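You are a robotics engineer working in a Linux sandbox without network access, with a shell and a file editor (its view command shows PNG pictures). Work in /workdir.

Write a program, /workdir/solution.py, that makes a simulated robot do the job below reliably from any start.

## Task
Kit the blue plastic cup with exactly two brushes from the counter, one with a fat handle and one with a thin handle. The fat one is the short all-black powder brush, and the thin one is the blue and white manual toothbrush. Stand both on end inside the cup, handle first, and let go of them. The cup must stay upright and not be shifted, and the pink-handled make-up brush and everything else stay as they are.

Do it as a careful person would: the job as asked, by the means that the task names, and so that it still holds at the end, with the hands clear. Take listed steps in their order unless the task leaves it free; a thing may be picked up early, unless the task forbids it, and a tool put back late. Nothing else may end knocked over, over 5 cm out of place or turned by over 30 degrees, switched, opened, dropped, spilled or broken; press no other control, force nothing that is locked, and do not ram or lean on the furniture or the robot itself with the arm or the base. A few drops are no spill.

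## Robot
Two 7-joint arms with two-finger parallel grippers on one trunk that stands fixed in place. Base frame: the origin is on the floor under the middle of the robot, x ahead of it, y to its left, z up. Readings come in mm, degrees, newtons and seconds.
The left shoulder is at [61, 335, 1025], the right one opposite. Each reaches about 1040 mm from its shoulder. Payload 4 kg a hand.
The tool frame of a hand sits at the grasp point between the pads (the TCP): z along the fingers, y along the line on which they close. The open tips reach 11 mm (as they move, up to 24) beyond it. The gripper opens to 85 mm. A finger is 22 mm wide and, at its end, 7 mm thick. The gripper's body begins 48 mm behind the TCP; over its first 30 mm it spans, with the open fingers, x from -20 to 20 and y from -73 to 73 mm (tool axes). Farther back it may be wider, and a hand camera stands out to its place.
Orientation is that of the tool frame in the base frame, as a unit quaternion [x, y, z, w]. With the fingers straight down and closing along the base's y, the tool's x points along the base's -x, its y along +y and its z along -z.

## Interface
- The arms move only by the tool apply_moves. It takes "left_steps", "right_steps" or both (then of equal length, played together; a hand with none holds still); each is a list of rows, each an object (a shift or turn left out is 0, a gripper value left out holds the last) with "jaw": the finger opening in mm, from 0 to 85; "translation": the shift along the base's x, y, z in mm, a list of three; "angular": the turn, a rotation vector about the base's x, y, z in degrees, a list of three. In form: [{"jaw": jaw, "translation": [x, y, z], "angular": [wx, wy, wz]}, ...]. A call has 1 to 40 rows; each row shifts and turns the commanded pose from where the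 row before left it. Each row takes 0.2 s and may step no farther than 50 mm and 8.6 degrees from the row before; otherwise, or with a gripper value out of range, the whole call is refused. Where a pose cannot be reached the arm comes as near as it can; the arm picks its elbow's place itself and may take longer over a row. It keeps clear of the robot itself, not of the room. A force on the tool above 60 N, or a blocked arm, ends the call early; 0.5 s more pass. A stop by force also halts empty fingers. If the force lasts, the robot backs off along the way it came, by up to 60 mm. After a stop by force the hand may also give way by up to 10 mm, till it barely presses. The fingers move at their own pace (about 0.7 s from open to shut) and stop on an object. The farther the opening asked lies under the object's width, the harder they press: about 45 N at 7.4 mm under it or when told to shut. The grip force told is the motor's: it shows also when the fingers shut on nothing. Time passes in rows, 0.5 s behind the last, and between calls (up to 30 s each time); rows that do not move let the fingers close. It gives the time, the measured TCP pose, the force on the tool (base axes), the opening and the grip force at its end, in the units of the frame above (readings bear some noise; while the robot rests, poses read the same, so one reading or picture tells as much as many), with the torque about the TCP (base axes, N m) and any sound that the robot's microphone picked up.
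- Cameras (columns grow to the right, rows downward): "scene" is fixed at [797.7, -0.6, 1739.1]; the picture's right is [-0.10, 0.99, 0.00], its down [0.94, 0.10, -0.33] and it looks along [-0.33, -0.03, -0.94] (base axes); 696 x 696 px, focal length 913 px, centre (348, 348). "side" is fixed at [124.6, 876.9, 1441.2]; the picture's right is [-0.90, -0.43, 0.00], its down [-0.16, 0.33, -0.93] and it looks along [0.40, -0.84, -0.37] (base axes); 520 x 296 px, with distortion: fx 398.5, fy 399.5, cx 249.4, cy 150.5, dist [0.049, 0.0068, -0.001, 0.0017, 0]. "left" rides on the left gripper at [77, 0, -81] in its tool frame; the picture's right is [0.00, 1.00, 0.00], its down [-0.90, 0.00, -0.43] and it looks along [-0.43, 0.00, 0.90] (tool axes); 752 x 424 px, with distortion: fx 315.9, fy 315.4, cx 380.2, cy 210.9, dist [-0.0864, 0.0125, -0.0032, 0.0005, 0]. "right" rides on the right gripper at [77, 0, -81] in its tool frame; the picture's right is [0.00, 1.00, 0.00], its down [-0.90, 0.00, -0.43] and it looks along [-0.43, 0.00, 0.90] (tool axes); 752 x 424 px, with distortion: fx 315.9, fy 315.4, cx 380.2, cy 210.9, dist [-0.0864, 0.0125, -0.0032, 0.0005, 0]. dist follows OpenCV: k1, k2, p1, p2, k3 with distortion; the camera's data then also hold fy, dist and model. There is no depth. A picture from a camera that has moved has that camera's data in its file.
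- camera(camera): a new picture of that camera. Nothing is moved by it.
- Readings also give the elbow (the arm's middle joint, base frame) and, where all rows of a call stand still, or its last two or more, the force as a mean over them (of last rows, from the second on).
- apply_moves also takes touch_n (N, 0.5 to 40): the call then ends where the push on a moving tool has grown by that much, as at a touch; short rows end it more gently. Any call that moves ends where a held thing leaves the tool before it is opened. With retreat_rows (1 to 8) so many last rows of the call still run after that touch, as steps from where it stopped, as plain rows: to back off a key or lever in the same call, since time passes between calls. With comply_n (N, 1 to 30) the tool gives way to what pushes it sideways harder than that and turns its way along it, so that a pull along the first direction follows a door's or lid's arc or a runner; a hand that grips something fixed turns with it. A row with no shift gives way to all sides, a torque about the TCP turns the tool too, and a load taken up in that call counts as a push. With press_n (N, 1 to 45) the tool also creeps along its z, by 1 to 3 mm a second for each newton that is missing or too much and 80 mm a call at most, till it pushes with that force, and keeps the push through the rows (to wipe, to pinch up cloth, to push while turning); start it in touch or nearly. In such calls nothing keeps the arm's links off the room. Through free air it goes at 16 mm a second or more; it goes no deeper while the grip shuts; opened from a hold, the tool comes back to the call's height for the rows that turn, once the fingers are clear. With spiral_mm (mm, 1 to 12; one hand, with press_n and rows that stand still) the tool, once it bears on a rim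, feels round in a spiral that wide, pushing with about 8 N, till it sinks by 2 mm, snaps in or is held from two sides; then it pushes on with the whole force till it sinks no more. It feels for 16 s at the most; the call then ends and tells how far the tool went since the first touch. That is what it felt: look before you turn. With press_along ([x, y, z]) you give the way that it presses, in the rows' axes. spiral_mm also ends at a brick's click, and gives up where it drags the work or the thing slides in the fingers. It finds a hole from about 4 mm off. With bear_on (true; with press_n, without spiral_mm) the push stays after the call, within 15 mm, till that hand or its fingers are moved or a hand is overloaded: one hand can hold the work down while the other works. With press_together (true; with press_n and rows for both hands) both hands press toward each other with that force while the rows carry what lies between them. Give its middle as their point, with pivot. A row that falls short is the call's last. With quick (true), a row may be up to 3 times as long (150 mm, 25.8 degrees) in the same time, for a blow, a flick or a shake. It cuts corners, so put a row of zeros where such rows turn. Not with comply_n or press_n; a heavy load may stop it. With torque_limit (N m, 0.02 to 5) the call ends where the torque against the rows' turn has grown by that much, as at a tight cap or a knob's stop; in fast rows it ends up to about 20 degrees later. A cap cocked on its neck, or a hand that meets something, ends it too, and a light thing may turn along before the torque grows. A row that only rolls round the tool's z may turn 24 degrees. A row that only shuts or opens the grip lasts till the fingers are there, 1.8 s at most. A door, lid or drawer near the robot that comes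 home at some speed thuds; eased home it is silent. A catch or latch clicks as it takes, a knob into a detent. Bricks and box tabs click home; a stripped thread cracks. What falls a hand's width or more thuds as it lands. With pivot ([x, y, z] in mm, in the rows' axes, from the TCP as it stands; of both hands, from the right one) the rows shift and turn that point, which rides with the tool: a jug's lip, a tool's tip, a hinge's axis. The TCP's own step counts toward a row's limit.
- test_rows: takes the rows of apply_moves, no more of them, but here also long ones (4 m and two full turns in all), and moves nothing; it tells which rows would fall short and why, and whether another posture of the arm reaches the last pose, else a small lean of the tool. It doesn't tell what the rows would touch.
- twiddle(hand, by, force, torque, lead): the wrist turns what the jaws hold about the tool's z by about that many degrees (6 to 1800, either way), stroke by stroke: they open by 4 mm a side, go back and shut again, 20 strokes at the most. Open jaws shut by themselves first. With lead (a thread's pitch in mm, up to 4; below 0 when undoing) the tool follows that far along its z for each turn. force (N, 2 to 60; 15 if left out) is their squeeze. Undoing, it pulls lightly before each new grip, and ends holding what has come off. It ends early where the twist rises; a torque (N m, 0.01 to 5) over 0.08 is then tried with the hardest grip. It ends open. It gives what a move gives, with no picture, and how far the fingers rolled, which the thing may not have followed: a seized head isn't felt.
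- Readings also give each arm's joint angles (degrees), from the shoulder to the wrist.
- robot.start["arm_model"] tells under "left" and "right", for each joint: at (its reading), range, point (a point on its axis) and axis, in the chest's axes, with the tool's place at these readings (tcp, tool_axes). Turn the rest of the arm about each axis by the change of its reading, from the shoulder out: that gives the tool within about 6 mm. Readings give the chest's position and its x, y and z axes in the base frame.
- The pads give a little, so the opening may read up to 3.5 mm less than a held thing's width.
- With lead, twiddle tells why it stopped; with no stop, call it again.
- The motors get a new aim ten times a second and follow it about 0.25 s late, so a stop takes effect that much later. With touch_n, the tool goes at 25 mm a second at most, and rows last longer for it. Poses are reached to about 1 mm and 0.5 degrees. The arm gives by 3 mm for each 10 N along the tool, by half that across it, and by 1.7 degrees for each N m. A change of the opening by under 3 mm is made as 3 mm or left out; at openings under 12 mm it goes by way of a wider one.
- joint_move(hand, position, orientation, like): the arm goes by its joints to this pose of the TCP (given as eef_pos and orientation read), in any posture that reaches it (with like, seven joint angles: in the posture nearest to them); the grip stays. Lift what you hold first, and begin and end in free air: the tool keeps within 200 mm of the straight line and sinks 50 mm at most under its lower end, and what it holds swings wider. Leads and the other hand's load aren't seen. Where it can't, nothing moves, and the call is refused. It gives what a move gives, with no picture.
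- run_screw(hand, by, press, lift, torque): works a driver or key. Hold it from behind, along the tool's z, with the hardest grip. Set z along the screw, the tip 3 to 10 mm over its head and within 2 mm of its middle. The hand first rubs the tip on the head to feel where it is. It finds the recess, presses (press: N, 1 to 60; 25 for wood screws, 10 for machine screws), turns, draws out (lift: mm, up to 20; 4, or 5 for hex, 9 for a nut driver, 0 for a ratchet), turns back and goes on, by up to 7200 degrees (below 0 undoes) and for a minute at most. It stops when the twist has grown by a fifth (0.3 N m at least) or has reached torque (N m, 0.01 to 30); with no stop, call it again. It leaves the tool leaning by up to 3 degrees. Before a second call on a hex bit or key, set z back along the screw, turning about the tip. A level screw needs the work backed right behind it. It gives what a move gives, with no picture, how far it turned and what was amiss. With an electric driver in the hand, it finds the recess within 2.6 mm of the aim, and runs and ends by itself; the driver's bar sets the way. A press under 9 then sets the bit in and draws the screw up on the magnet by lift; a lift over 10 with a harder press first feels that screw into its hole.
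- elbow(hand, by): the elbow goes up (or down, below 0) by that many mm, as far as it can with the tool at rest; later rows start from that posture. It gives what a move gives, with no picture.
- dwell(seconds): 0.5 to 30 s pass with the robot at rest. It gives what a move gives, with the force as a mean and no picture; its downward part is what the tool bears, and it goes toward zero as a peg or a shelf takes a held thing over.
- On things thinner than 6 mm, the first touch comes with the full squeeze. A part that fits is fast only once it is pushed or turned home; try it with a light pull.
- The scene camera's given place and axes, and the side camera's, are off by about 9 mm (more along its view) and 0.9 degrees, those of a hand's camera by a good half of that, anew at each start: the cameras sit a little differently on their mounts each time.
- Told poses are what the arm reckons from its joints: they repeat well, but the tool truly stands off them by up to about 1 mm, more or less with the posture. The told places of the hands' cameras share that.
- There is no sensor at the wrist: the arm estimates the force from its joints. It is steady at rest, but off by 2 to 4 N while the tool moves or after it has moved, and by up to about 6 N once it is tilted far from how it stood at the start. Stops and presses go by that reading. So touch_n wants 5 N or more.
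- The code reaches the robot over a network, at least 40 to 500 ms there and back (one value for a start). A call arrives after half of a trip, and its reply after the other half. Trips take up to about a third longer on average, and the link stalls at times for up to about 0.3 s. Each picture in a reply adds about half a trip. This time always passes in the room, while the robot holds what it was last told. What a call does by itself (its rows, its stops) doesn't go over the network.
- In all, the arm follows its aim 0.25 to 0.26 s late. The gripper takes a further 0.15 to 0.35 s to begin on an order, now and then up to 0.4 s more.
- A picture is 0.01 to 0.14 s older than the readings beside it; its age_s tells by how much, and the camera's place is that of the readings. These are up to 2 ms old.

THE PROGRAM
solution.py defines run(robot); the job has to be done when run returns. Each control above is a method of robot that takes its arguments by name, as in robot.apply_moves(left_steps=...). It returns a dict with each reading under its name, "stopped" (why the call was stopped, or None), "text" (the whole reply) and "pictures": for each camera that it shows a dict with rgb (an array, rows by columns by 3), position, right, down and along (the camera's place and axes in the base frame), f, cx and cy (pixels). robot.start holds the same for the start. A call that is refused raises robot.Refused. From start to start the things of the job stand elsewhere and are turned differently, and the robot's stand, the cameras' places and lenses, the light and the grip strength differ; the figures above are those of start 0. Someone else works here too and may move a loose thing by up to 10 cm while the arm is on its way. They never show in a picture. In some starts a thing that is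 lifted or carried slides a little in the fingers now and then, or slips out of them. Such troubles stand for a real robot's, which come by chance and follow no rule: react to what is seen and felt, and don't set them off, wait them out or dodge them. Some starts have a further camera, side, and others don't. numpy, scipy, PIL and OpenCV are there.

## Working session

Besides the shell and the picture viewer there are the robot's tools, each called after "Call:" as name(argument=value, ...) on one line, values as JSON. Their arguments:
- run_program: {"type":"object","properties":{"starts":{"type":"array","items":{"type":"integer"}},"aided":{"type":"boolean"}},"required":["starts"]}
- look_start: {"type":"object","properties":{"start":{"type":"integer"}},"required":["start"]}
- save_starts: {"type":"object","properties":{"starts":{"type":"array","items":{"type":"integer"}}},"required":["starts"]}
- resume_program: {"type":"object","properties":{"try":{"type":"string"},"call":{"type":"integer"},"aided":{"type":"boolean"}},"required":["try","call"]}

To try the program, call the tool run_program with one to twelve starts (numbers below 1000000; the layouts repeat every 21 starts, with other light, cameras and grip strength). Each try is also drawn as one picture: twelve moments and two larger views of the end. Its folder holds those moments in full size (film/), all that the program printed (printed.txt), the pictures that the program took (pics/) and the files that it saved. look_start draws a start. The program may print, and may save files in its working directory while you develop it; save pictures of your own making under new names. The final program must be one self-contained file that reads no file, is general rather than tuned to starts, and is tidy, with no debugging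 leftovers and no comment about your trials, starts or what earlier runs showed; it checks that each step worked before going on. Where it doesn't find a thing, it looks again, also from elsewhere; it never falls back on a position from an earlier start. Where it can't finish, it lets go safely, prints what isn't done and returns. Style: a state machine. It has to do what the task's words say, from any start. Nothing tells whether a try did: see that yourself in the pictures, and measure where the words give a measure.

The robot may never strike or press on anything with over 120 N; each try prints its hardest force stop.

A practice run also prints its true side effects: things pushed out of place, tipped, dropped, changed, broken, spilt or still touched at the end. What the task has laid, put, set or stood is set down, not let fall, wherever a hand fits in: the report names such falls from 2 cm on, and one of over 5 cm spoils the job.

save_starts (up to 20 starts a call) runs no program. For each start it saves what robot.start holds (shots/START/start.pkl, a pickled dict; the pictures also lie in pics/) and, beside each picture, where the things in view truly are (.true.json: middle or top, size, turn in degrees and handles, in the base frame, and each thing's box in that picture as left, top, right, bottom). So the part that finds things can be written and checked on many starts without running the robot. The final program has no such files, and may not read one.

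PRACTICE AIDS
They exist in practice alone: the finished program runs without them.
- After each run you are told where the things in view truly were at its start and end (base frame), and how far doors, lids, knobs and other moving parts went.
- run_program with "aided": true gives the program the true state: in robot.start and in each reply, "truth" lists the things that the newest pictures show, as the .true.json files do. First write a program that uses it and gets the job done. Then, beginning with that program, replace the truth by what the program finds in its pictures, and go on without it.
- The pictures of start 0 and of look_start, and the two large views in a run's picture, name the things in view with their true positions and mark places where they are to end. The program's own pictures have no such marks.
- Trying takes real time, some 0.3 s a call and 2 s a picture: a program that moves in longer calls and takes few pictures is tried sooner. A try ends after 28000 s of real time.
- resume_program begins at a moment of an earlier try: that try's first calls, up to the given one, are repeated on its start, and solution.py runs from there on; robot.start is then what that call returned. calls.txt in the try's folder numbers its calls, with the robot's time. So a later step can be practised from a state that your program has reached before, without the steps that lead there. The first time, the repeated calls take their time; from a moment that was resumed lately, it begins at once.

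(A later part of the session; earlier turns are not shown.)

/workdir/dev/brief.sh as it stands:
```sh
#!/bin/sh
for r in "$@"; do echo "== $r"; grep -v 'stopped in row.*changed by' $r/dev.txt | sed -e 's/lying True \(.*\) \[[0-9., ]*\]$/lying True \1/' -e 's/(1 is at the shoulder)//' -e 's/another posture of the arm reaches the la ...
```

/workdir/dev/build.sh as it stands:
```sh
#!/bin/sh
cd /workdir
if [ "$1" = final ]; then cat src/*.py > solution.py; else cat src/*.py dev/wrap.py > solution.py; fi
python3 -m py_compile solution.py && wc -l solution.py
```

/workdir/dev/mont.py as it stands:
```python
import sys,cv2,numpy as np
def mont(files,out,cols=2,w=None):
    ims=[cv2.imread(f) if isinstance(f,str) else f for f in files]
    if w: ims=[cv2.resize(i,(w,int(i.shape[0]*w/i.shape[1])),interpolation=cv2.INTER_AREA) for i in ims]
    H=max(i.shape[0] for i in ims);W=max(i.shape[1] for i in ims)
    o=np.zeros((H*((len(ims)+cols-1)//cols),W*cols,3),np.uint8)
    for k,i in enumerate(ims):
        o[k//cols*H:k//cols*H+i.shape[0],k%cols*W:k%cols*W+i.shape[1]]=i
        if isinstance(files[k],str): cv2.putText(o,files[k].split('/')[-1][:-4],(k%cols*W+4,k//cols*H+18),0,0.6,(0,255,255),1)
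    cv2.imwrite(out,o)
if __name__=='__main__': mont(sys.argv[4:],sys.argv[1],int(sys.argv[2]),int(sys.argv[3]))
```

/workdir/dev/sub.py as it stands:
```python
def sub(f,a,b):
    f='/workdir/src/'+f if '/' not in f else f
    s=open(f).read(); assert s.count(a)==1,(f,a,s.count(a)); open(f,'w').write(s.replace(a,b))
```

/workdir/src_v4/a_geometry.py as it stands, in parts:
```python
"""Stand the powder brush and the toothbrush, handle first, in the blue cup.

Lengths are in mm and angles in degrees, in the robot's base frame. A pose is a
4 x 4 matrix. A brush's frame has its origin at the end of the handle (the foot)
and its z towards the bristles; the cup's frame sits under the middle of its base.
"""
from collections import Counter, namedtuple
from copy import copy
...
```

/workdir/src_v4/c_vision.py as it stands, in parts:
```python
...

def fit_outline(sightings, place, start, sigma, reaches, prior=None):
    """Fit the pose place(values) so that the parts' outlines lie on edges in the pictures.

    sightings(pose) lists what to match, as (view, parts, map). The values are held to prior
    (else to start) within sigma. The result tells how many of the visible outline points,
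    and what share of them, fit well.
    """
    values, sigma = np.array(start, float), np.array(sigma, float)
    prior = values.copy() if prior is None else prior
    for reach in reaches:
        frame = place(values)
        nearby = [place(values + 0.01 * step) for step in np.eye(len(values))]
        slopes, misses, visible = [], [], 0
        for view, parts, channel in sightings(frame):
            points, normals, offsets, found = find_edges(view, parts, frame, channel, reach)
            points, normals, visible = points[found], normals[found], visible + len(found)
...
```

```bash
cd /workdir && for r in runs/022_* runs/023_*; do echo "$r: $(grep -E '^[A-Z_]+ ' $r/dev.txt | awk '{printf "%s ", substr($1,1,3)}')"; grep -E "^ +\('" $r/dev.txt | tr -s ' ' | tr '\n' ';'; echo; grep -E 'False|held None|Trace' $r/dev.txt | grep -v "('" | cut -c1-170; done
```

```text
runs/022_start212: SUR PLA APP TAK CAR AIM LOW REL VER SUR PLA APP TAK SUR PLA APP PLA APP TAK CAR LAY SUR PLA APP TAK REC SUR PLA APP TAK CAR REC SUR PLA APP TAK CAR AIM AIM AIM LOW REL VER SUR FIN 
 ('left', False, 87, 40, 0) room 31.4; ('left', False, 128, 76, 5) room 10.2; ('right', True, 118, 35, -15) room 6.5; ('left', False, 70, 56, 15) room 12.0; ('left', False, 135, 48, 0) room 27.3; ('left', False, 135, 48, 0) room 26.7; ('left', False, 118, 76, 0) room 13.1;
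     lies_at False [0. 0. 0. 0. 0.] 0.00 n0 s0
     standing powder brush False [-11.8   6.6  18.9  -7.    0.2  -2.7] 0.86 n18 s15 / [-6.8  6.7 18.4 -7.4  0.  -1.8] 0.81 n17 s14 err [ 2.1  1.5 -2.7] tilt 20.1 true 20
runs/022_start220: SUR PLA APP TAK CAR AIM CAR AIM LOW REL VER SUR PLA APP TAK CAR AIM LOW REL VER SUR FIN 
 ('right', False, 87, 40, 0) room 33.4; ('left', False, 128, 48, 0) room 76.1;
runs/022_start221: SUR PLA APP TAK CAR AIM LOW REL VER SUR PLA APP TAK CAR AIM LOW REL VER SUR SUR SUR FIN 
 ('right', False, 87, 40, 0) room 35.0; ('left', False, 135, 48, 0) room 12.2;
     standing toothbrush False [  0.6 -12.6  27.3 -12.6   0.6 168.8] 0.47 n76 s35 / [ 14.6  -8.9   9.7 -13.5  -0.2 175.7] 0.62 n65 s41 
     lying False [0.55, 0.67, 0.09, 0.1, 0.08, 0.07, 0.04, 0.05]
     standing toothbrush False [ -2.  -16.9  26.5 -15.4   0.5 161. ] 0.46 n54 s25 / [  0.7 -19.4   1.2   1.6  -0.8 276.8] 0.23 n22 s5 
     lying False [0.39, 0.34, 0.2, 0.12, 0.18, 0.18, 0.25, 0.18]
runs/022_start222: SUR PLA APP TAK CAR AIM LOW AIM AIM LOW REL VER SUR PLA APP TAK CAR AIM AIM LOW REL VER SUR FIN 
 ('right', False, 87, 40, 0) room 34.6; ('left', False, 128, 48, 0) room 12.9;
runs/022_start223: SUR PLA APP TAK CAR AIM LOW REL VER SUR PLA APP TAK CAR REC SUR PLA APP TAK CAR REC SUR PLA APP TAK REC SUR PLA APP TAK CAR AIM LOW REL VER SUR SUR FIN 
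 ('right', False, 87, 35, 0) room 31.5; ('left', False, 128, 48, 0) room 83.7; ('left', False, 128, 48, 0) room 75.4; ('left', False, 128, 48, 0) room 61.3; ('left', False, 128, 48, 0) room 47.3;
     standing toothbrush False [ -8.7  20.3 -26.5  -9.9  -2.7  73.8] 0.39 n54 s21 / [  6.7 -15.1 -23.5 -25.4   1.4  88. ] 0.38 n60 s23 
     lying False [0.07, 0.07, 0.13, 0.1]
runs/022_start224: SUR PLA APP TAK CAR AIM AIM AIM LOW REL VER SUR PLA APP TAK CAR AIM LOW REL VER SUR FIN 
 ('right', False, 87, 40, 0) room 33.9; ('left', False, 128, 48, 0) room 35.2;
runs/022_start233: SUR PLA APP TAK CAR AIM LOW REL VER SUR PLA APP TAK CAR AIM AIM LOW REL VER SUR FIN 
 ('left', False, 87, 40, 0) room 38.2; ('left', False, 128, 76, 5) room 10.1;
runs/022_start254: SUR PLA APP TAK CAR AIM LOW REL VER SUR PLA APP TAK CAR AIM LOW REL VER SUR FIN 
 ('left', False, 87, 40, 0) room 37.7; ('left', False, 128, 76, 5) room 17.9;
     standing powder brush False [-7.2  1.8 21.2 -6.8 -0.  -0.3] 0.77 n20 s15 / [-14.2   0.   24.4  -4.5  -0.1   1.8] 0.74 n20 s15 err [ 1.5  0.2 -0.2] tilt 16.6 true 17
runs/023_start225: SUR PLA APP TAK CAR AIM LOW REL VER SUR PLA APP TAK CAR AIM LOW REL VER SUR FIN 
 ('right', False, 87, 40, 0) room 39.6; ('left', False, 128, 48, 0) room 61.3;
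runs/023_start226: SUR PLA APP TAK CAR AIM AIM LOW REL VER SUR PLA APP TAK CAR REC SUR PLA APP TAK REC SUR PLA APP TAK CAR AIM LOW REL VER SUR FIN 
 ('right', False, 87, 40, 0) room 34.3; ('left', False, 128, 48, 0) room 85.1; ('left', False, 128, 48, 10) room 79.9; ('left', False, 128, 48, 0) room 80.1;
runs/023_start227: SUR PLA APP TAK CAR AIM LOW REL VER SUR PLA APP TAK CAR AIM LOW REL VER SUR FIN 
 ('right', False, 87, 40, 0) room 26.5; ('left', False, 128, 48, 0) room 93.5;
runs/023_start228: SUR PLA APP TAK CAR AIM LOW REL VER SUR PLA APP PLA APP TAK LAY SUR PLA APP TAK CAR AIM LOW REL VER SUR FIN 
 ('left', False, 87, 40, 0) room 34.0; ('right', True, 118, 48, -5) room 9.7; ('right', True, 95, 56, -10) room 20.7; ('left', False, 128, 48, 0) room 26.3;
runs/023_start229: SUR PLA APP TAK CAR AIM AIM LOW REL VER SUR PLA APP TAK CAR AIM AIM LOW REL VER SUR FIN 
 ('right', False, 87, 40, 0) room 34.7; ('left', False, 128, 56, 0) room 97.1;
runs/023_start230: SUR PLA APP TAK CAR AIM LOW REL VER SUR PLA APP TAK CAR AIM LOW REL VER SUR FIN 
 ('left', False, 87, 40, 0) room 33.9; ('left', False, 128, 48, 0) room 45.7;
runs/023_start231: SUR PLA APP TAK CAR AIM LOW REL VER SUR PLA APP TAK SUR PLA APP TAK CAR AIM LOW REL VER SUR FIN 
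 ('right', False, 87, 40, 0) room 33.4; ('left', False, 128, 48, 0) room 43.9; ('left', False, 135, 56, -5) room 80.9;
runs/023_start232: SUR PLA APP TAK CAR AIM LOW REL VER SUR PLA APP SUR PLA APP TAK CAR AIM AIM LOW REL VER SUR FIN 
 ('left', False, 87, 40, 0) room 24.1; ('left', False, 128, 48, 15) room 13.2; ('left', False, 128, 48, 0) room 17.5;
     lying False [0.7, 0.52, 0.4, 0.56]
runs/023_start234: SUR PLA APP TAK CAR AIM LOW REL VER SUR PLA APP TAK CAR AIM LOW REL VER SUR FIN 
 ('right', False, 87, 35, 0) room 38.4; ('left', False, 128, 48, 0) room 46.4;
runs/023_start235: SUR PLA APP TAK CAR AIM LOW REL VER SUR PLA APP TAK CAR AIM LOW REL VER SUR FIN 
 ('right', False, 87, 40, 0) room 34.0; ('left', False, 128, 48, 0) room 49.1;
runs/023_start236: SUR PLA APP TAK CAR AIM LOW REL VER SUR PLA APP TAK CAR AIM AIM LOW REL VER SUR FIN 
 ('right', False, 87, 35, 0) room 34.2; ('left', False, 128, 48, 0) room 92.6;
runs/023_start237: SUR PLA APP TAK CAR AIM LOW REL VER SUR PLA APP TAK CAR AIM LOW REL VER SUR FIN 
 ('right', False, 87, 40, 0) room 34.8; ('left', False, 128, 48, 0) room 94.5;
```

```bash
cd /workdir && sh dev/brief.sh runs/022_start221 | tail -n 28; sh dev/brief.sh runs/023_start231 | sed -n '18,40p'; sh dev/brief.sh runs/023_start232 | sed -n '16,40p'
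```

```text
 lying True [700.9 42.1 866.4] 90.2 err [ 3.9 -0.9 0.4] tilt 90.0 true 89
TAKE toothbrush t=122.3 pic#20
 touch_down 859.9334045001407 [0.5 0.1 6.2] counter 859.9
 lies_at True [-0.4 -0.1 0.6 -0.2 -3.2] 0.71 n169 s120
 gap 6.0 tcp [701.1 94.7 941.7] F [0.2, -3.9, -0.2] off 
CARRY toothbrush t=134.2 pic#21
 test_rows: left hand would fall short: row 23, 24 (row 23: joint 7 at its end ; short by 0.0 mm and 10.0 degrees; other posture)
 way 3.0 az -3 [ 1.7 -16.1 2.4 3.9 -1.8 0. ] q [38.8, 38.6, 21.2, 49.3, 5.7, 53.4, 155.3]
AIM toothbrush t=145.8 pic#21
 held 1.1 [-0.4 0.4 0.4 0.6 -0.8 -0.2 0.6 -0.1] 0.75 n196 s147 / [ -0.4 0.6 0.4 1.9 -1. -0.2 0.8 180.1] 0.78 n194 s151 err [-0.5 -3.9 0.4] tilt 5.0 true 175
 standing powder brush True [-5.3 1.5 20.9 3.4 1.2 -3.8] 0.68 n32 s22 / [ 7.3 20.7 22.1 5.6 0. -1.2] 0.65 n30 s20 err [ 1.8 -0.3 0.7] tilt 15.5 true 16
 way 3.0 az -3 [ 1.7 -16.1 2.4 3.9 -1.8 0. ] q [39.6, 38.2, 21.7, 51.0, 6.2, 51.9, 154.0]
LOWER toothbrush t=153.9 pic#23
 held 1.3 [-0.1 0.1 0.1 0.1 -0.4 0.4 0.4 -0. ] 0.63 n123 s78 / [ -0.2 0.6 0.2 -8.4 -0.1 -0.4 0.1 180.1] 0.76 n128 s98 err [-1.1 -4.3 -8. ] tilt 4.8 true 175
 gap 6.0 tcp [ 760.4 41.4 1004.3] F [-0.2, -2.8, 0.8] off [ 0.1 0.3 -0.4]
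RELEASE toothbrush t=166.7 pic#25
VERIFY toothbrush t=171.5 pic#25
 standing powder brush True [-4.7 5.8 19.7 3. -0.1 -3.7] 0.63 n69 s43 / [-5.9 5.3 19.6 2.9 0.1 -2.5] 0.55 n62 s34 err [ 6.2 -1.5 0.8] tilt 14.4 true 21
 standing toothbrush False [ 0.6 -12.6 27.3 -12.6 0.6 168.8] 0.47 n76 s35 / [ 14.6 -8.9 9.7 -13.5 -0.2 175.7] 0.62 n65 s41 
SURVEY toothbrush t=182.7 pic#28
 lying False [0.55, 0.67, 0.09, 0.1, 0.08, 0.07, 0.04, 0.05]
 standing toothbrush False [ -2. -16.9 26.5 -15.4 0.5 161. ] 0.46 n54 s25 / [ 0.7 -19.4 1.2 1.6 -0.8 276.8] 0.23 n22 s5 
SURVEY toothbrush t=195.5 pic#30
 lying False [0.39, 0.34, 0.2, 0.12, 0.18, 0.18, 0.25, 0.18]
 standing toothbrush True [ -3.1 -17.5 15.1 -6.5 0. 176.8] 0.36 n21 s8 / [-14.9 -13.7 29.5 -14.7 -0.5 173.2] 0.67 n49 s33 err [ 3.5 -7.3 0.9] tilt 24.7 true 152
SURVEY toothbrush t=207.3 pic#32
FINISH toothbrush t=207.3 pic#32
real 351 cpu 73
 way 4.9 az 43 [-9.3 0.8 7.1 12.9 -0.3 15. ] q [38.3, 45.2, 46.8, 60.0, -63.3, 58.5, -126.3]
LOWER powder brush t=68.0 pic#11
 cup 3.3 [760.3 -11.7 859.8] share 0.76 n 148 err [-1.7 -2.7 -0.2]
 held 3.3 [-0.1 -0.1 0.1 -0.1 0.1 0.1 -0. 0. ] 0.78 n56 s44 / [-0.1 -2. 0. 1.4 -0.1 0.1 1.1 0. ] 0.86 n62 s53 err [1.1 0.1 2.6] tilt 4.6 true 4
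 gap 19.2 tcp [760.9 -12.5 952.9] F [1.7, 0.6, 0.2] off [-0. -0.9 -0. ]
RELEASE powder brush t=75.0 pic#13
VERIFY powder brush t=79.9 pic#13
 standing powder brush True [ -1.2 -3.9 17. 14.5 1.3 -11.8] 0.60 n75 s45 / [12.5 7.9 17.5 15.1 -0.2 -3.7] 0.59 n68 s40 err [ 1.7 -0.9 0.2] tilt 15.3 true 16
SURVEY powder brush t=91.7 pic#16
 lying True [699.7 42.4 865.4] 90.3 err [ 2.7 -0.6 -0.6] tilt 90.0 true 89
PLAN toothbrush t=100.1 pic#18
 ('left', False, 128, 48, 0) room 43.9
APPROACH toothbrush t=118.7 pic#18
 lying True [700.8 42.3 865.4] 90.1 err [ 3.8 -0.7 -0.6] tilt 90.0 true 89
 lying True [701.1 42.2 865.4] 90.2 err [ 4.1 -0.8 -0.6] tilt 90.0 true 89
TAKE toothbrush t=129.8 pic#20
 touch_down 872.3190987048503 [ 0.8 -0. 20.2] counter 858.9
 gap 26.8 tcp [701.7 87.1 905.5] F [-2.5, 0.0, -2.8] off 
SURVEY toothbrush t=138.1 pic#20
 lying True [719. 87.1 865.4] 91.2 err [ 4. -7.9 -0.6] tilt 90.0 true 89
PLAN toothbrush t=146.5 pic#22
 ('left', False, 135, 56, -5) room 80.9
APPROACH toothbrush t=164.0 pic#22
 held 0.3 [ 0. -0.1 -0. 0.5 -0.2 -0.2 -0.1 -0. ] 0.85 n89 s75 / [-0.2 -0.3 0.1 0.9 -0.1 -0.3 -0.1 -0. ] 0.86 n89 s76 err [ 0.2 -0.8 4.3] tilt 2.7 true 3
 way 4.7 az -28 [-8.9 -2.1 3. 12.3 1.4 14.4] q [-23.9, 54.1, -72.8, 60.8, 53.4, 56.3, 174.1]
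LOWER powder brush t=84.7 pic#11
 held 1.2 [ 0.2 -0.1 -0.2 0.3 -0.2 -0.2 0. -0.1] 0.88 n65 s57 / [ 0.3 -0.3 -0.2 2. -0.7 -0.2 0.2 -0.1] 0.96 n75 s72 err [ 0.9 -1.5 5. ] tilt 6.2 true 6
 gap 19.9 tcp [788. 205.7 953.3] F [1.5, 0.7, -0.3] off [ 0.3 -0.3 1. ]
RELEASE powder brush t=93.2 pic#13
VERIFY powder brush t=99.0 pic#13
 standing powder brush True [-6.3 1.1 18. -9.7 1.6 8.6] 0.60 n76 s45 / [-5.5 0.5 18.5 -9.9 1.3 3.5] 0.56 n69 s38 err [ 1.6 -0.9 1.7] tilt 15.7 true 18
SURVEY powder brush t=114.1 pic#16
 lying True [701.3 141.7 867. ] 90.1 err [ 4.3 -1.3 1. ] tilt 90.0 true 89
PLAN toothbrush t=123.8 pic#18
 ('left', False, 128, 48, 15) room 13.2
APPROACH toothbrush t=142.1 pic#18
 cup None [792.7 205.9 860.8] share 0.61 n 27 
 lying True [701. 141.7 867. ] 90.1 err [ 4. -1.3 1. ] tilt 90.0 true 89
 cup 4.1 [789.1 204.6 862.3] share 0.89 n 121 err [-0.9 -0.4 2.3]
 lying False [0.7, 0.52, 0.4, 0.56]
SURVEY toothbrush t=154.7 pic#20
 cup 4.7 [793.4 205.7 860.7] share 0.80 n 86 err [3.4 0.7 0.7]
 lying True [715.2 192.6 867. ] 91.1 err [4.2 0.6 1. ] tilt 90.0 true 89
PLAN toothbrush t=166.9 pic#22
 ('left', False, 128, 48, 0) room 17.5
APPROACH toothbrush t=184.0 pic#22
 lying True [714.8 191.2 867. ] 90.7 err [ 3.8 -0.8 1. ] tilt 90.0 true 89
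 lying True [714.6 191.6 867. ] 90.6 err [ 3.6 -0.4 1. ] tilt 90.0 true 89
```

```bash
cd /workdir && cat dev/replay.py; ls runs/022_start221 runs/022_start221/pics | head -80
```

```text
exec(open('/workdir/dev/base.py').read())
BR={b.name:b for b in BRUSHES}
def load(run):
    L=pickle.load(open(run+'/log.pkl','rb')); P=[e for e in L if e[0]=='picture']
    files=sorted([f for f in glob.glob(run+'/pics/*.png') if not f.split('/')[-1].startswith('000_')],key=lambda f:int(f.split('/')[-1].split('_')[0]))
    assert len(files)==len(P),(len(files),len(P))
    out=[]
    for f,(_,hand,d) in zip(files,P):
        d=dict(d); d['cam']=hand; d['file']=f; out.append(d)
    return out
def pic_of(d): return dict(d['meta'],rgb=cv2.imread(d['file'])[...,::-1].copy())
class FakeRobot:
    class Refused(Exception): pass
    def __init__(s,d): s.start=d['readings']
def job_at(d):
    j=Job(FakeRobot(d)); j.rig.corrections=d['corrections']; j.scene.cup=d['cup']; j.scene.counter=d['counter']
    j.scene.standing={BR[n]:f for n,f in d['standing'].items()}; j.brush=BR.get(d['brush']); j.held=d['held']; j.let_go={BR[n]:f for n,f in d.get('let_go',{}).items()}; j.lying=d['lying']
    j.grasp=Grasp(d['hand'],False,0,0,0); return j
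def view_of(d):
    j=job_at(d); j.rig.picture=lambda h: pic_of(d); return j.rig.view(d['cam'])
def crop(d,v,centre,half,k,overlays=(),g=0.6):
    u=v.distort(v.project(np.array([centre])))[0]; p=pic_of(d)
    x0=int(np.clip(u[0]-half[0],0,752-2*half[0])); y0=int(np.clip(u[1]-half[1],0,424-2*half[1]))
    im=zoom(p,x0,y0,x0+2*half[0],y0+2*half[1],k,g)
    for parts,frame,col in overlays: draw(im,v,parts,frame,col,k,(x0,y0))
    return im
def nxt(D,i):
    for d in D[i+1:]:
        if d['readings']['t']>D[i]['readings']['t']+1.5 or d['state']!=D[i]['state']: return d
    return D[-1]
def show(run,i,centre='tool',half=(110,150),k=2,after=True):
    D=load(run) if isinstance(run,str) else run
    d=D[i]; v=view_of(d); n=nxt(D,i) if after else d; ov=[]
    if n['cup'] is not None: ov.append((CUP_PARTS,pose(n['cup']),(0,0,255)))
    ov+=[(BR[b].parts,f,(0,255,255)) for b,f in n['standing'].items()]
    b=BR.get(d['brush'])
    if d['held'] is not None:
        T=tcp(d['readings'],d['hand']); ov.append((b.parts,T@d['held'],(255,0,255)))
        if n['held'] is not None: ov.append((b.parts,T@n['held'],(0,255,0)))
        c=moved(T@d['held'],UP*b.length*0.4)
    elif d['state'] in('APPROACH','TAKE','SURVEY') and n['lying'] is not None:
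        ov.append((b.parts,n['lying'],(0,255,0))); c=moved(n['lying'],UP*b.length/2)
    else: c=n['cup']+UP*90
    if centre=='cup': c=n['cup']+UP*70
    return crop(d,v,c,half,k,ov)
runs/022_start221:
calls.txt
dev.txt
film
film.png
log.pkl
pics
printed.txt
solution.py

runs/022_start221/pics:
000_left.json
000_left.png
000_right.json
000_right.png
000_scene.json
000_scene.png
000_side.json
000_side.png
005_right.json
005_right.png
007_right.json
007_right.png
012_left.json
012_left.png
014_left.json
014_left.png
015_left.json
015_left.png
016_right.json
016_right.png
024_right.json
024_right.png
027_right.json
027_right.png
032_right.json
032_right.png
042_left.json
042_left.png
043_right.json
043_right.png
048_left.json
048_left.png
049_right.json
049_right.png
057_left.json
057_left.png
058_right.json
058_right.png
064_left.json
064_left.png
071_left.json
071_left.png
072_right.json
072_right.png
080_left.json
080_left.png
084_left.json
084_left.png
089_left.json
089_left.png
099_left.json
099_left.png
100_right.json
100_right.png
105_left.json
105_left.png
106_right.json
106_right.png
113_left.json
113_left.png
114_right.json
114_right.png
120_left.json
120_left.png
126_left.json
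126_left.png
127_right.json
127_right.png
133_left.json
```

```bash
cd /workdir && cat dev/t30.py; echo ------; cat dev/t31.py; echo -----; cat dev/base.py
```

```text
__name__='x'; exec(open('/workdir/dev/t29.py').read())
def chain(j,depth=4):
    sc=j.scene; out=[]
    for _ in range(depth):
        c=next(j.choices(),None)
        if c is None: return out+['none']
        if not c[1].backward and direct_grasps(sc,b,[c]): return out+['D']
        j.grasp=c[1]; j.held=c[2].held; T=next(j.resting_poses()); f=T@j.held; j.held=None
        j.lying=b.lying(moved(f,UP*b.length/2)[:2],azimuth_of(f[:3,2]),sc.counter)
        out.append((tuple(c[1]),moved(f,UP*b.length/2)[:2].round().tolist(),round(azimuth_of(f[:3,2]))))
    return out+['loop']
if sys.argv[1]=='hard':
  for run,m,az in(('runs/019_start128',(833,211),90),('runs/019_start130',(891,113),48)):
    j=scene_of(run); j.lying=b.lying(m,az,j.scene.counter); t0=time.time(); print(run,chain(j),f'{time.time()-t0:.0f}s')
else:
  rng=np.random.default_rng(int(sys.argv[1])); N=int(sys.argv[2])
  _ri=rank_insertions; cache={}
  def rank_insertions(scene,hand,brush,held,*a):
    k=(hand,tuple(np.round(held[:3,2:]/(0.05,2)).ravel()),a)
    if k not in cache: cache[k]=_ri(scene,hand,brush,held,*a)
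    return cache[k]
  for run in sys.argv[3:]:
    j=scene_of(run); sc=j.scene; mid=moved(j.lying,UP*b.length/2); res=[]; t0=time.time(); cache.clear()
    while len(res)<N:
        m=mid+rng.uniform(30,140)*heading(rng.uniform(0,360)); az=90+rng.normal()*rng.choice([8,30])
        ly=b.lying(m[:2],az,sc.counter); sp=moved(ly,b.spine)
        if (sc.room(sp)-b.radii).min()<3 or on_grid(sc.to_edge,m)<15 or on_grid(sc.to_edge,sp[:25]).min()<=0: continue
        j.lying=ly; c=chain(j); res.append(str(len(c)-1) if c[-1]=='D' else '-')
        if c[-1]!='D': print('    ',m[:2].round(),round(az),'cup',sc.cup[:2].round(),'room',(sc.room(sp)-b.radii).min().round(),c,flush=True)
    print(run,''.join(res),f'{(time.time()-t0)/N:.1f}s',flush=True)
------
import re,sys
__name__='x'; exec(open('/workdir/dev/t29.py').read())
src=open('/workdir/dev/t30.py').read(); exec(src[src.index('def chain'):src.index("if sys.argv[1]=='hard'")])
cases=[];pend=[]
for l in open('dev/hard.txt'):
    m=re.match(r'\s+\[\s*(\S+)\s+(\S+?)\s*\] (\S+)',l)
    if m: pend.append(((float(m[1]),float(m[2])),float(m[3])))
    elif pend: cases.append((l.split()[0],pend)); pend=[]
_ri=rank_insertions; cache={}
def rank_insertions(scene,hand,brush,held,*a):
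    k=(hand,tuple(np.round(held[:3,2:]/(0.05,2)).ravel()),a)
    if k not in cache: cache[k]=_ri(scene,hand,brush,held,*a)
    return cache[k]
exec(sys.argv[1])
ok=0
for run,L in cases:
    j=scene_of(run); cache.clear()
    for m,az in L:
        j.lying=b.lying(m,az,j.scene.counter); n=len(rank_grasps(j.scene,b,j.lying,[])); c=chain(j) if n else ['none']; ok+=c[-1]=='D'
        print(m,az,j.scene.cup[:2].round(),n,c[0] if len(c)>1 else '',len(c)-1,c[-1],flush=True)
print(ok)
-----
import sys,glob,pickle,time
for f in sorted(glob.glob('/workdir/src/*.py')): exec(compile(open(f).read(),f,'exec'))
sys.path.insert(0,'/workdir/dev')
from mont import mont
np.set_printoptions(precision=2,suppress=True,linewidth=170)
def shots(run):
    out=[];last=None
    for tag,r in pickle.load(open(run+'/log.pkl','rb')):
        if 'left_eef_pos' in r: last=r
        for c,p in r.get('pictures',{}).items(): out.append((c,p,last,{t['name']:t for t in r.get('truth',[])}))
    return out
def draw(im,view,parts,frame,col,k=1,org=(0,0)):
    pts,n=outline(view,parts,frame,spacing=3)
    for u in view.distort(view.project(moved(frame,pts))):
        q=(u-org+0.5)*k-0.5
        cv2.circle(im,(int(round(q[0]*16)),int(round(q[1]*16))),int(16*max(0.6,0.3*k)),col,-1,cv2.LINE_AA,4)
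def zoom(p,x0,y0,x1,y1,k,g=0.6):
    im=(255*(p['rgb'][y0:y1,x0:x1,::-1]/255.)**g).astype(np.uint8)
    return cv2.resize(im,None,fx=k,fy=k,interpolation=cv2.INTER_CUBIC)
def calib(pairs):
    s=[]
    for p,gap in pairs:
        v=View(p); v.frame=v.to_camera=np.eye(4); s.append((v,finger_parts(gap)[:10]))
    T=np.linalg.inv(CAMERA_IN_TOOL)
    f=best_fit(s,'dark',lambda x: pose(x[:3],turn(x[3:]))@T,[(a,b,c,0,0,0) for a in(-4,4) for b in(-4,4) for c in(-10,0,10)],[3.5,3.5,7,.3,.3,.3],(20,12,8,5,3,2,2),prior=np.zeros(6))
    return np.linalg.inv(pose(f.values[:3],turn(f.values[3:]))),f
def tcp(r,h): return pose(r[h+'_eef_pos'],Rotation.from_quat(r[h+'_orientation']).as_matrix())
```

```bash
cd /workdir && cat dev/t29.py | head -30; A=$(ls -d runs/023_* | head -10); B="$(ls -d runs/023_* | tail -2) $(ls -d runs/022_start22* runs/022_start233) runs/021_start217 runs/021_start218 runs/021_start219"; (OMP_NUM_THREADS=1 OPENBLAS_NUM_THREADS=1 python3 dev/t30.py 1 20 $A > /tmp/covA.txt 2>&1 &  OMP_NUM_THREADS=1 OPENBLAS_NUM_THREADS=1 python3 dev/t30.py 2 20 $B > /tmp/covB.txt 2>&1; wait); cat /tmp/covA.txt /tmp/covB.txt | cut -c1-260
```

```text
exec(open('/workdir/dev/replay.py').read())
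b=TOOTHBRUSH
def scene_of(run):
    D=load(run)
    first=[d for d in D if d['state']=='SURVEY' and len(d['corrections'])==2][:2]
    second=[d for d in D if d['state']=='SURVEY' and 'powder brush' in d['standing']][:2]
    j=job_at(second[0]); j.brush=b; j.scene.map_top([view_of(d) for d in first])
    assert j.see_lying([view_of(d) for d in second]); return j
def plot(j,extra=()):
    sc=j.scene; im=np.zeros((*sc.top.shape,3),np.uint8); im[sc.top]=200; im[sc.taken]=(60,60,160)
    P=lambda p: tuple(int(x) for x in ((np.array(p[:2])-GRID[0,0])/CELL)[::-1])
    cv2.circle(im,P(sc.cup),18,(200,80,0),-1)
    for f in extra: cv2.line(im,P(f[:3,3]),P(moved(f,UP*b.length)),(0,160,0),1)
    cv2.line(im,P(j.lying[:3,3]),P(moved(j.lying,UP*b.length)),(0,0,255),3); cv2.circle(im,P(moved(j.lying,UP*b.length)),5,(0,0,255),-1)
    return im[::-1,::-1][20:300,130:530]
if __name__=='__main__':
  o=[]
  for run,m,az in(('runs/019_start128',(833,211),90),('runs/019_start130',(891,113),48),('runs/019_start129',(757,62),136)):
    j=scene_of(run); sc=j.scene; j.lying=b.lying(m,az,sc.counter); t0=time.time()
    G=rank_grasps(sc,b,j.lying,[]); H=list(handy_places(sc,b,j.lying)); F=free_places(sc,b,j.lying)
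    print(run,len(G),'handy',len(H),'free',len(F),f'{time.time()-t0:.0f}s')
    for c,g,gr in G[:3]:
        print('  ',g,[k for k,p in enumerate(H) if next(layings(sc,g.hand,b,gr.held,[p]),None) is not None][:8],len(list(layings(sc,g.hand,b,gr.held,F))))
    o.append(plot(j,H))
  cv2.imwrite('view/m.png',cv2.resize(np.hstack(o),None,fx=1.4,fy=1.4))
runs/023_start225 00001000000000000000 2.0s
runs/023_start226 00100001000110001000 2.1s
runs/023_start227 00000000000000110001 2.2s
runs/023_start228 00000001010100000011 2.7s
runs/023_start229 00000000000001000000 1.8s
     [794.  67.] 57 cup [851.  88.] room 4.0 ['none']
runs/023_start230 00000000010001-00000 1.8s
runs/023_start231 00000000010000000000 2.2s
runs/023_start232 00000000000100000100 2.7s
runs/023_start234 00000100000000000000 1.7s
runs/023_start235 10000000000000000000 1.7s
runs/023_start236 00000000000100000000 1.4s
runs/023_start237 01001000000000001000 1.9s
runs/022_start220 00000000000000000000 1.9s
     [836.  75.] 82 cup [771.  63.] room 4.0 ['none']
runs/022_start221 0000000100000-000000 2.6s
runs/022_start222 00001100000000000000 2.6s
runs/022_start223 00000010000000100000 2.0s
     [810.  32.] 90 cup [769.  60.] room 9.0 ['none']
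     [813.  73.] 74 cup [769.  60.] room 4.0 ['none']
runs/022_start224 000000000--000000000 2.2s
runs/022_start233 10000001001010100101 3.7s
     [742. 127.] 116 cup [779. 145.] room 7.0 ['none']
runs/021_start217 00000000000-01000000 2.1s
runs/021_start218 00100001000001000010 2.5s
runs/021_start219 00100000010000001010 2.8s
```

```bash
cd /workdir && sed -i 's/\bstarts\b/guesses/g' src/c_vision.py src/d_find.py && cat > /tmp/e.py <<'EOF'
exec(open('/workdir/dev/sub.py').read())
sub('c_vision.py','def fit_outline(sightings, place, start, sigma','def fit_outline(sightings, place, guess, sigma')
sub('c_vision.py','(else to start) within sigma.','(else to guess) within sigma.')
sub('c_vision.py','values, sigma = np.array(start, float)','values, sigma = np.array(guess, float)')
sub('c_vision.py','fit_outline(sightings, place, start, sigma, reaches, prior) for start in guesses','fit_outline(sightings, place, guess, sigma, reaches, prior) for guess in guesses')
sub('a_geometry.py','''"""Stand the powder brush and the toothbrush, handle first, in the blue cup.

''','''"""Stand the powder brush and the toothbrush, handle first, in the blue cup.

The cup and the brushes are found by fitting their outlines to the pictures of the
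hand cameras. One hand takes a brush near its head, turns it upright and lowers it
to the cup's floor while the other hand's camera watches. Job is the state machine.

''')
EOF
python3 /tmp/e.py; grep -n 'guesses' src/*.py; awk 'length>120{print FILENAME": "FNR": "length}' src/*.py; grep -n -i -E 'truth|debug|trial|earlier|open\(|pickle|todo|print' src/*.py
```

```text
src/c_vision.py:162:def best_fit(sightings, place, guesses, sigma, reaches, prior=None):
src/c_vision.py:163:    fits = [fit_outline(sightings, place, guess, sigma, reaches, prior) for guess in guesses]
src/d_find.py:15:    guesses = [(x, y, z, 0, 0, 0) for x, y, z in product((-4, 4), (-4, 4), (-10, 0, 10))]
src/d_find.py:16:    fit = best_fit(lambda _: sightings, lambda v: pose(v[:3], turn(v[3:])) @ tool, guesses,
src/d_find.py:23:    guesses = [] if known is None else [known]
src/d_find.py:33:                guesses += [origin + reach * np.sqrt(seen / area) * ray for reach in (300, 270, 240)]
src/d_find.py:36:                guesses += [base + (*shift, 0) for shift in lattice(21, 20)]
src/d_find.py:37:    if not guesses:
src/d_find.py:39:    fit = best_fit(lambda _: [(view, CUP_PARTS, 'cup') for view in views], pose, guesses,
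src/d_find.py:96:            guesses = [(*(GRID[i, j] + slide * heading(azimuth)[:2]), azimuth, counter, roll)
src/d_find.py:99:                           guesses, (10, 10, 5, 0.5, 1), (8, 6, 4, 3))
src/d_find.py:127:    guesses = [(0, angle, 0, slide, 0, 0, 0, roll)
src/d_find.py:129:    slid = best_fit(sightings, place, guesses, (1.5, 6, 1.5, 6, 2, 0.7, 2, 3), (7, 5, 3, 2))
src/d_find.py:155:        guesses = [(*leans[k], 0, roll) for k in likely for roll in brush.rolls]
src/d_find.py:156:        return best_fit(brush_sightings(views, brush, brush.raised_map), place, guesses,
src/f_plan.py:100:                    + 0.9 * sum(a == b for earlier in failed for a, b in zip(grasp, earlier)))
src/h_job.py:73:            print(f'Setback in {state.name}: {setback}')
src/h_job.py:82:                print(f'The {brush.name} stands in the cup.')
src/h_job.py:84:                print(f'Not done with the {brush.name}: {self.faults.get(brush, "too many setbacks")}.')
src/h_job.py:400:            print(f'The cup has moved by {shift:.0f} mm.')
src/h_job.py:436:        print('Giving up: the hands are not parked.')
```

```bash
cd /workdir && sh dev/build.sh final && head -24 solution.py && tail -8 solution.py && md5sum solution.py && python3 -m pyflakes solution.py 2>&1 | head
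```

```text
1473 solution.py
"""Stand the powder brush and the toothbrush, handle first, in the blue cup.

The cup and the brushes are found by fitting their outlines to the pictures of the
hand cameras. One hand takes a brush near its head, turns it upright and lowers it
to the cup's floor while the other hand's camera watches. Job is the state machine.

Lengths are in mm and angles in degrees, in the robot's base frame. A pose is a
4 x 4 matrix. A brush's frame has its origin at the end of the handle (the foot)
and its z towards the bristles; the cup's frame sits under the middle of its base.
"""
from collections import Counter, namedtuple
from copy import copy
from dataclasses import dataclass
from enum import Enum, auto
from functools import lru_cache
from itertools import islice, product

import cv2
import numpy as np
from scipy.spatial import ConvexHull
from scipy.spatial.transform import Rotation

UP = np.array([0.0, 0.0, 1.0])

        if self.holds():
            tool = self.rig.tool(self.hand)
            self.put_down(shifted(tool, UP * (self.scene.counter - lowest_point(tool, self.rig.gap(self.hand)))))
        return State.DONE


def run(robot):
    Job(robot).run()
646e162a9597d5cdcaa88d946c6398da  solution.py
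python3.13: No module named pyflakes
```

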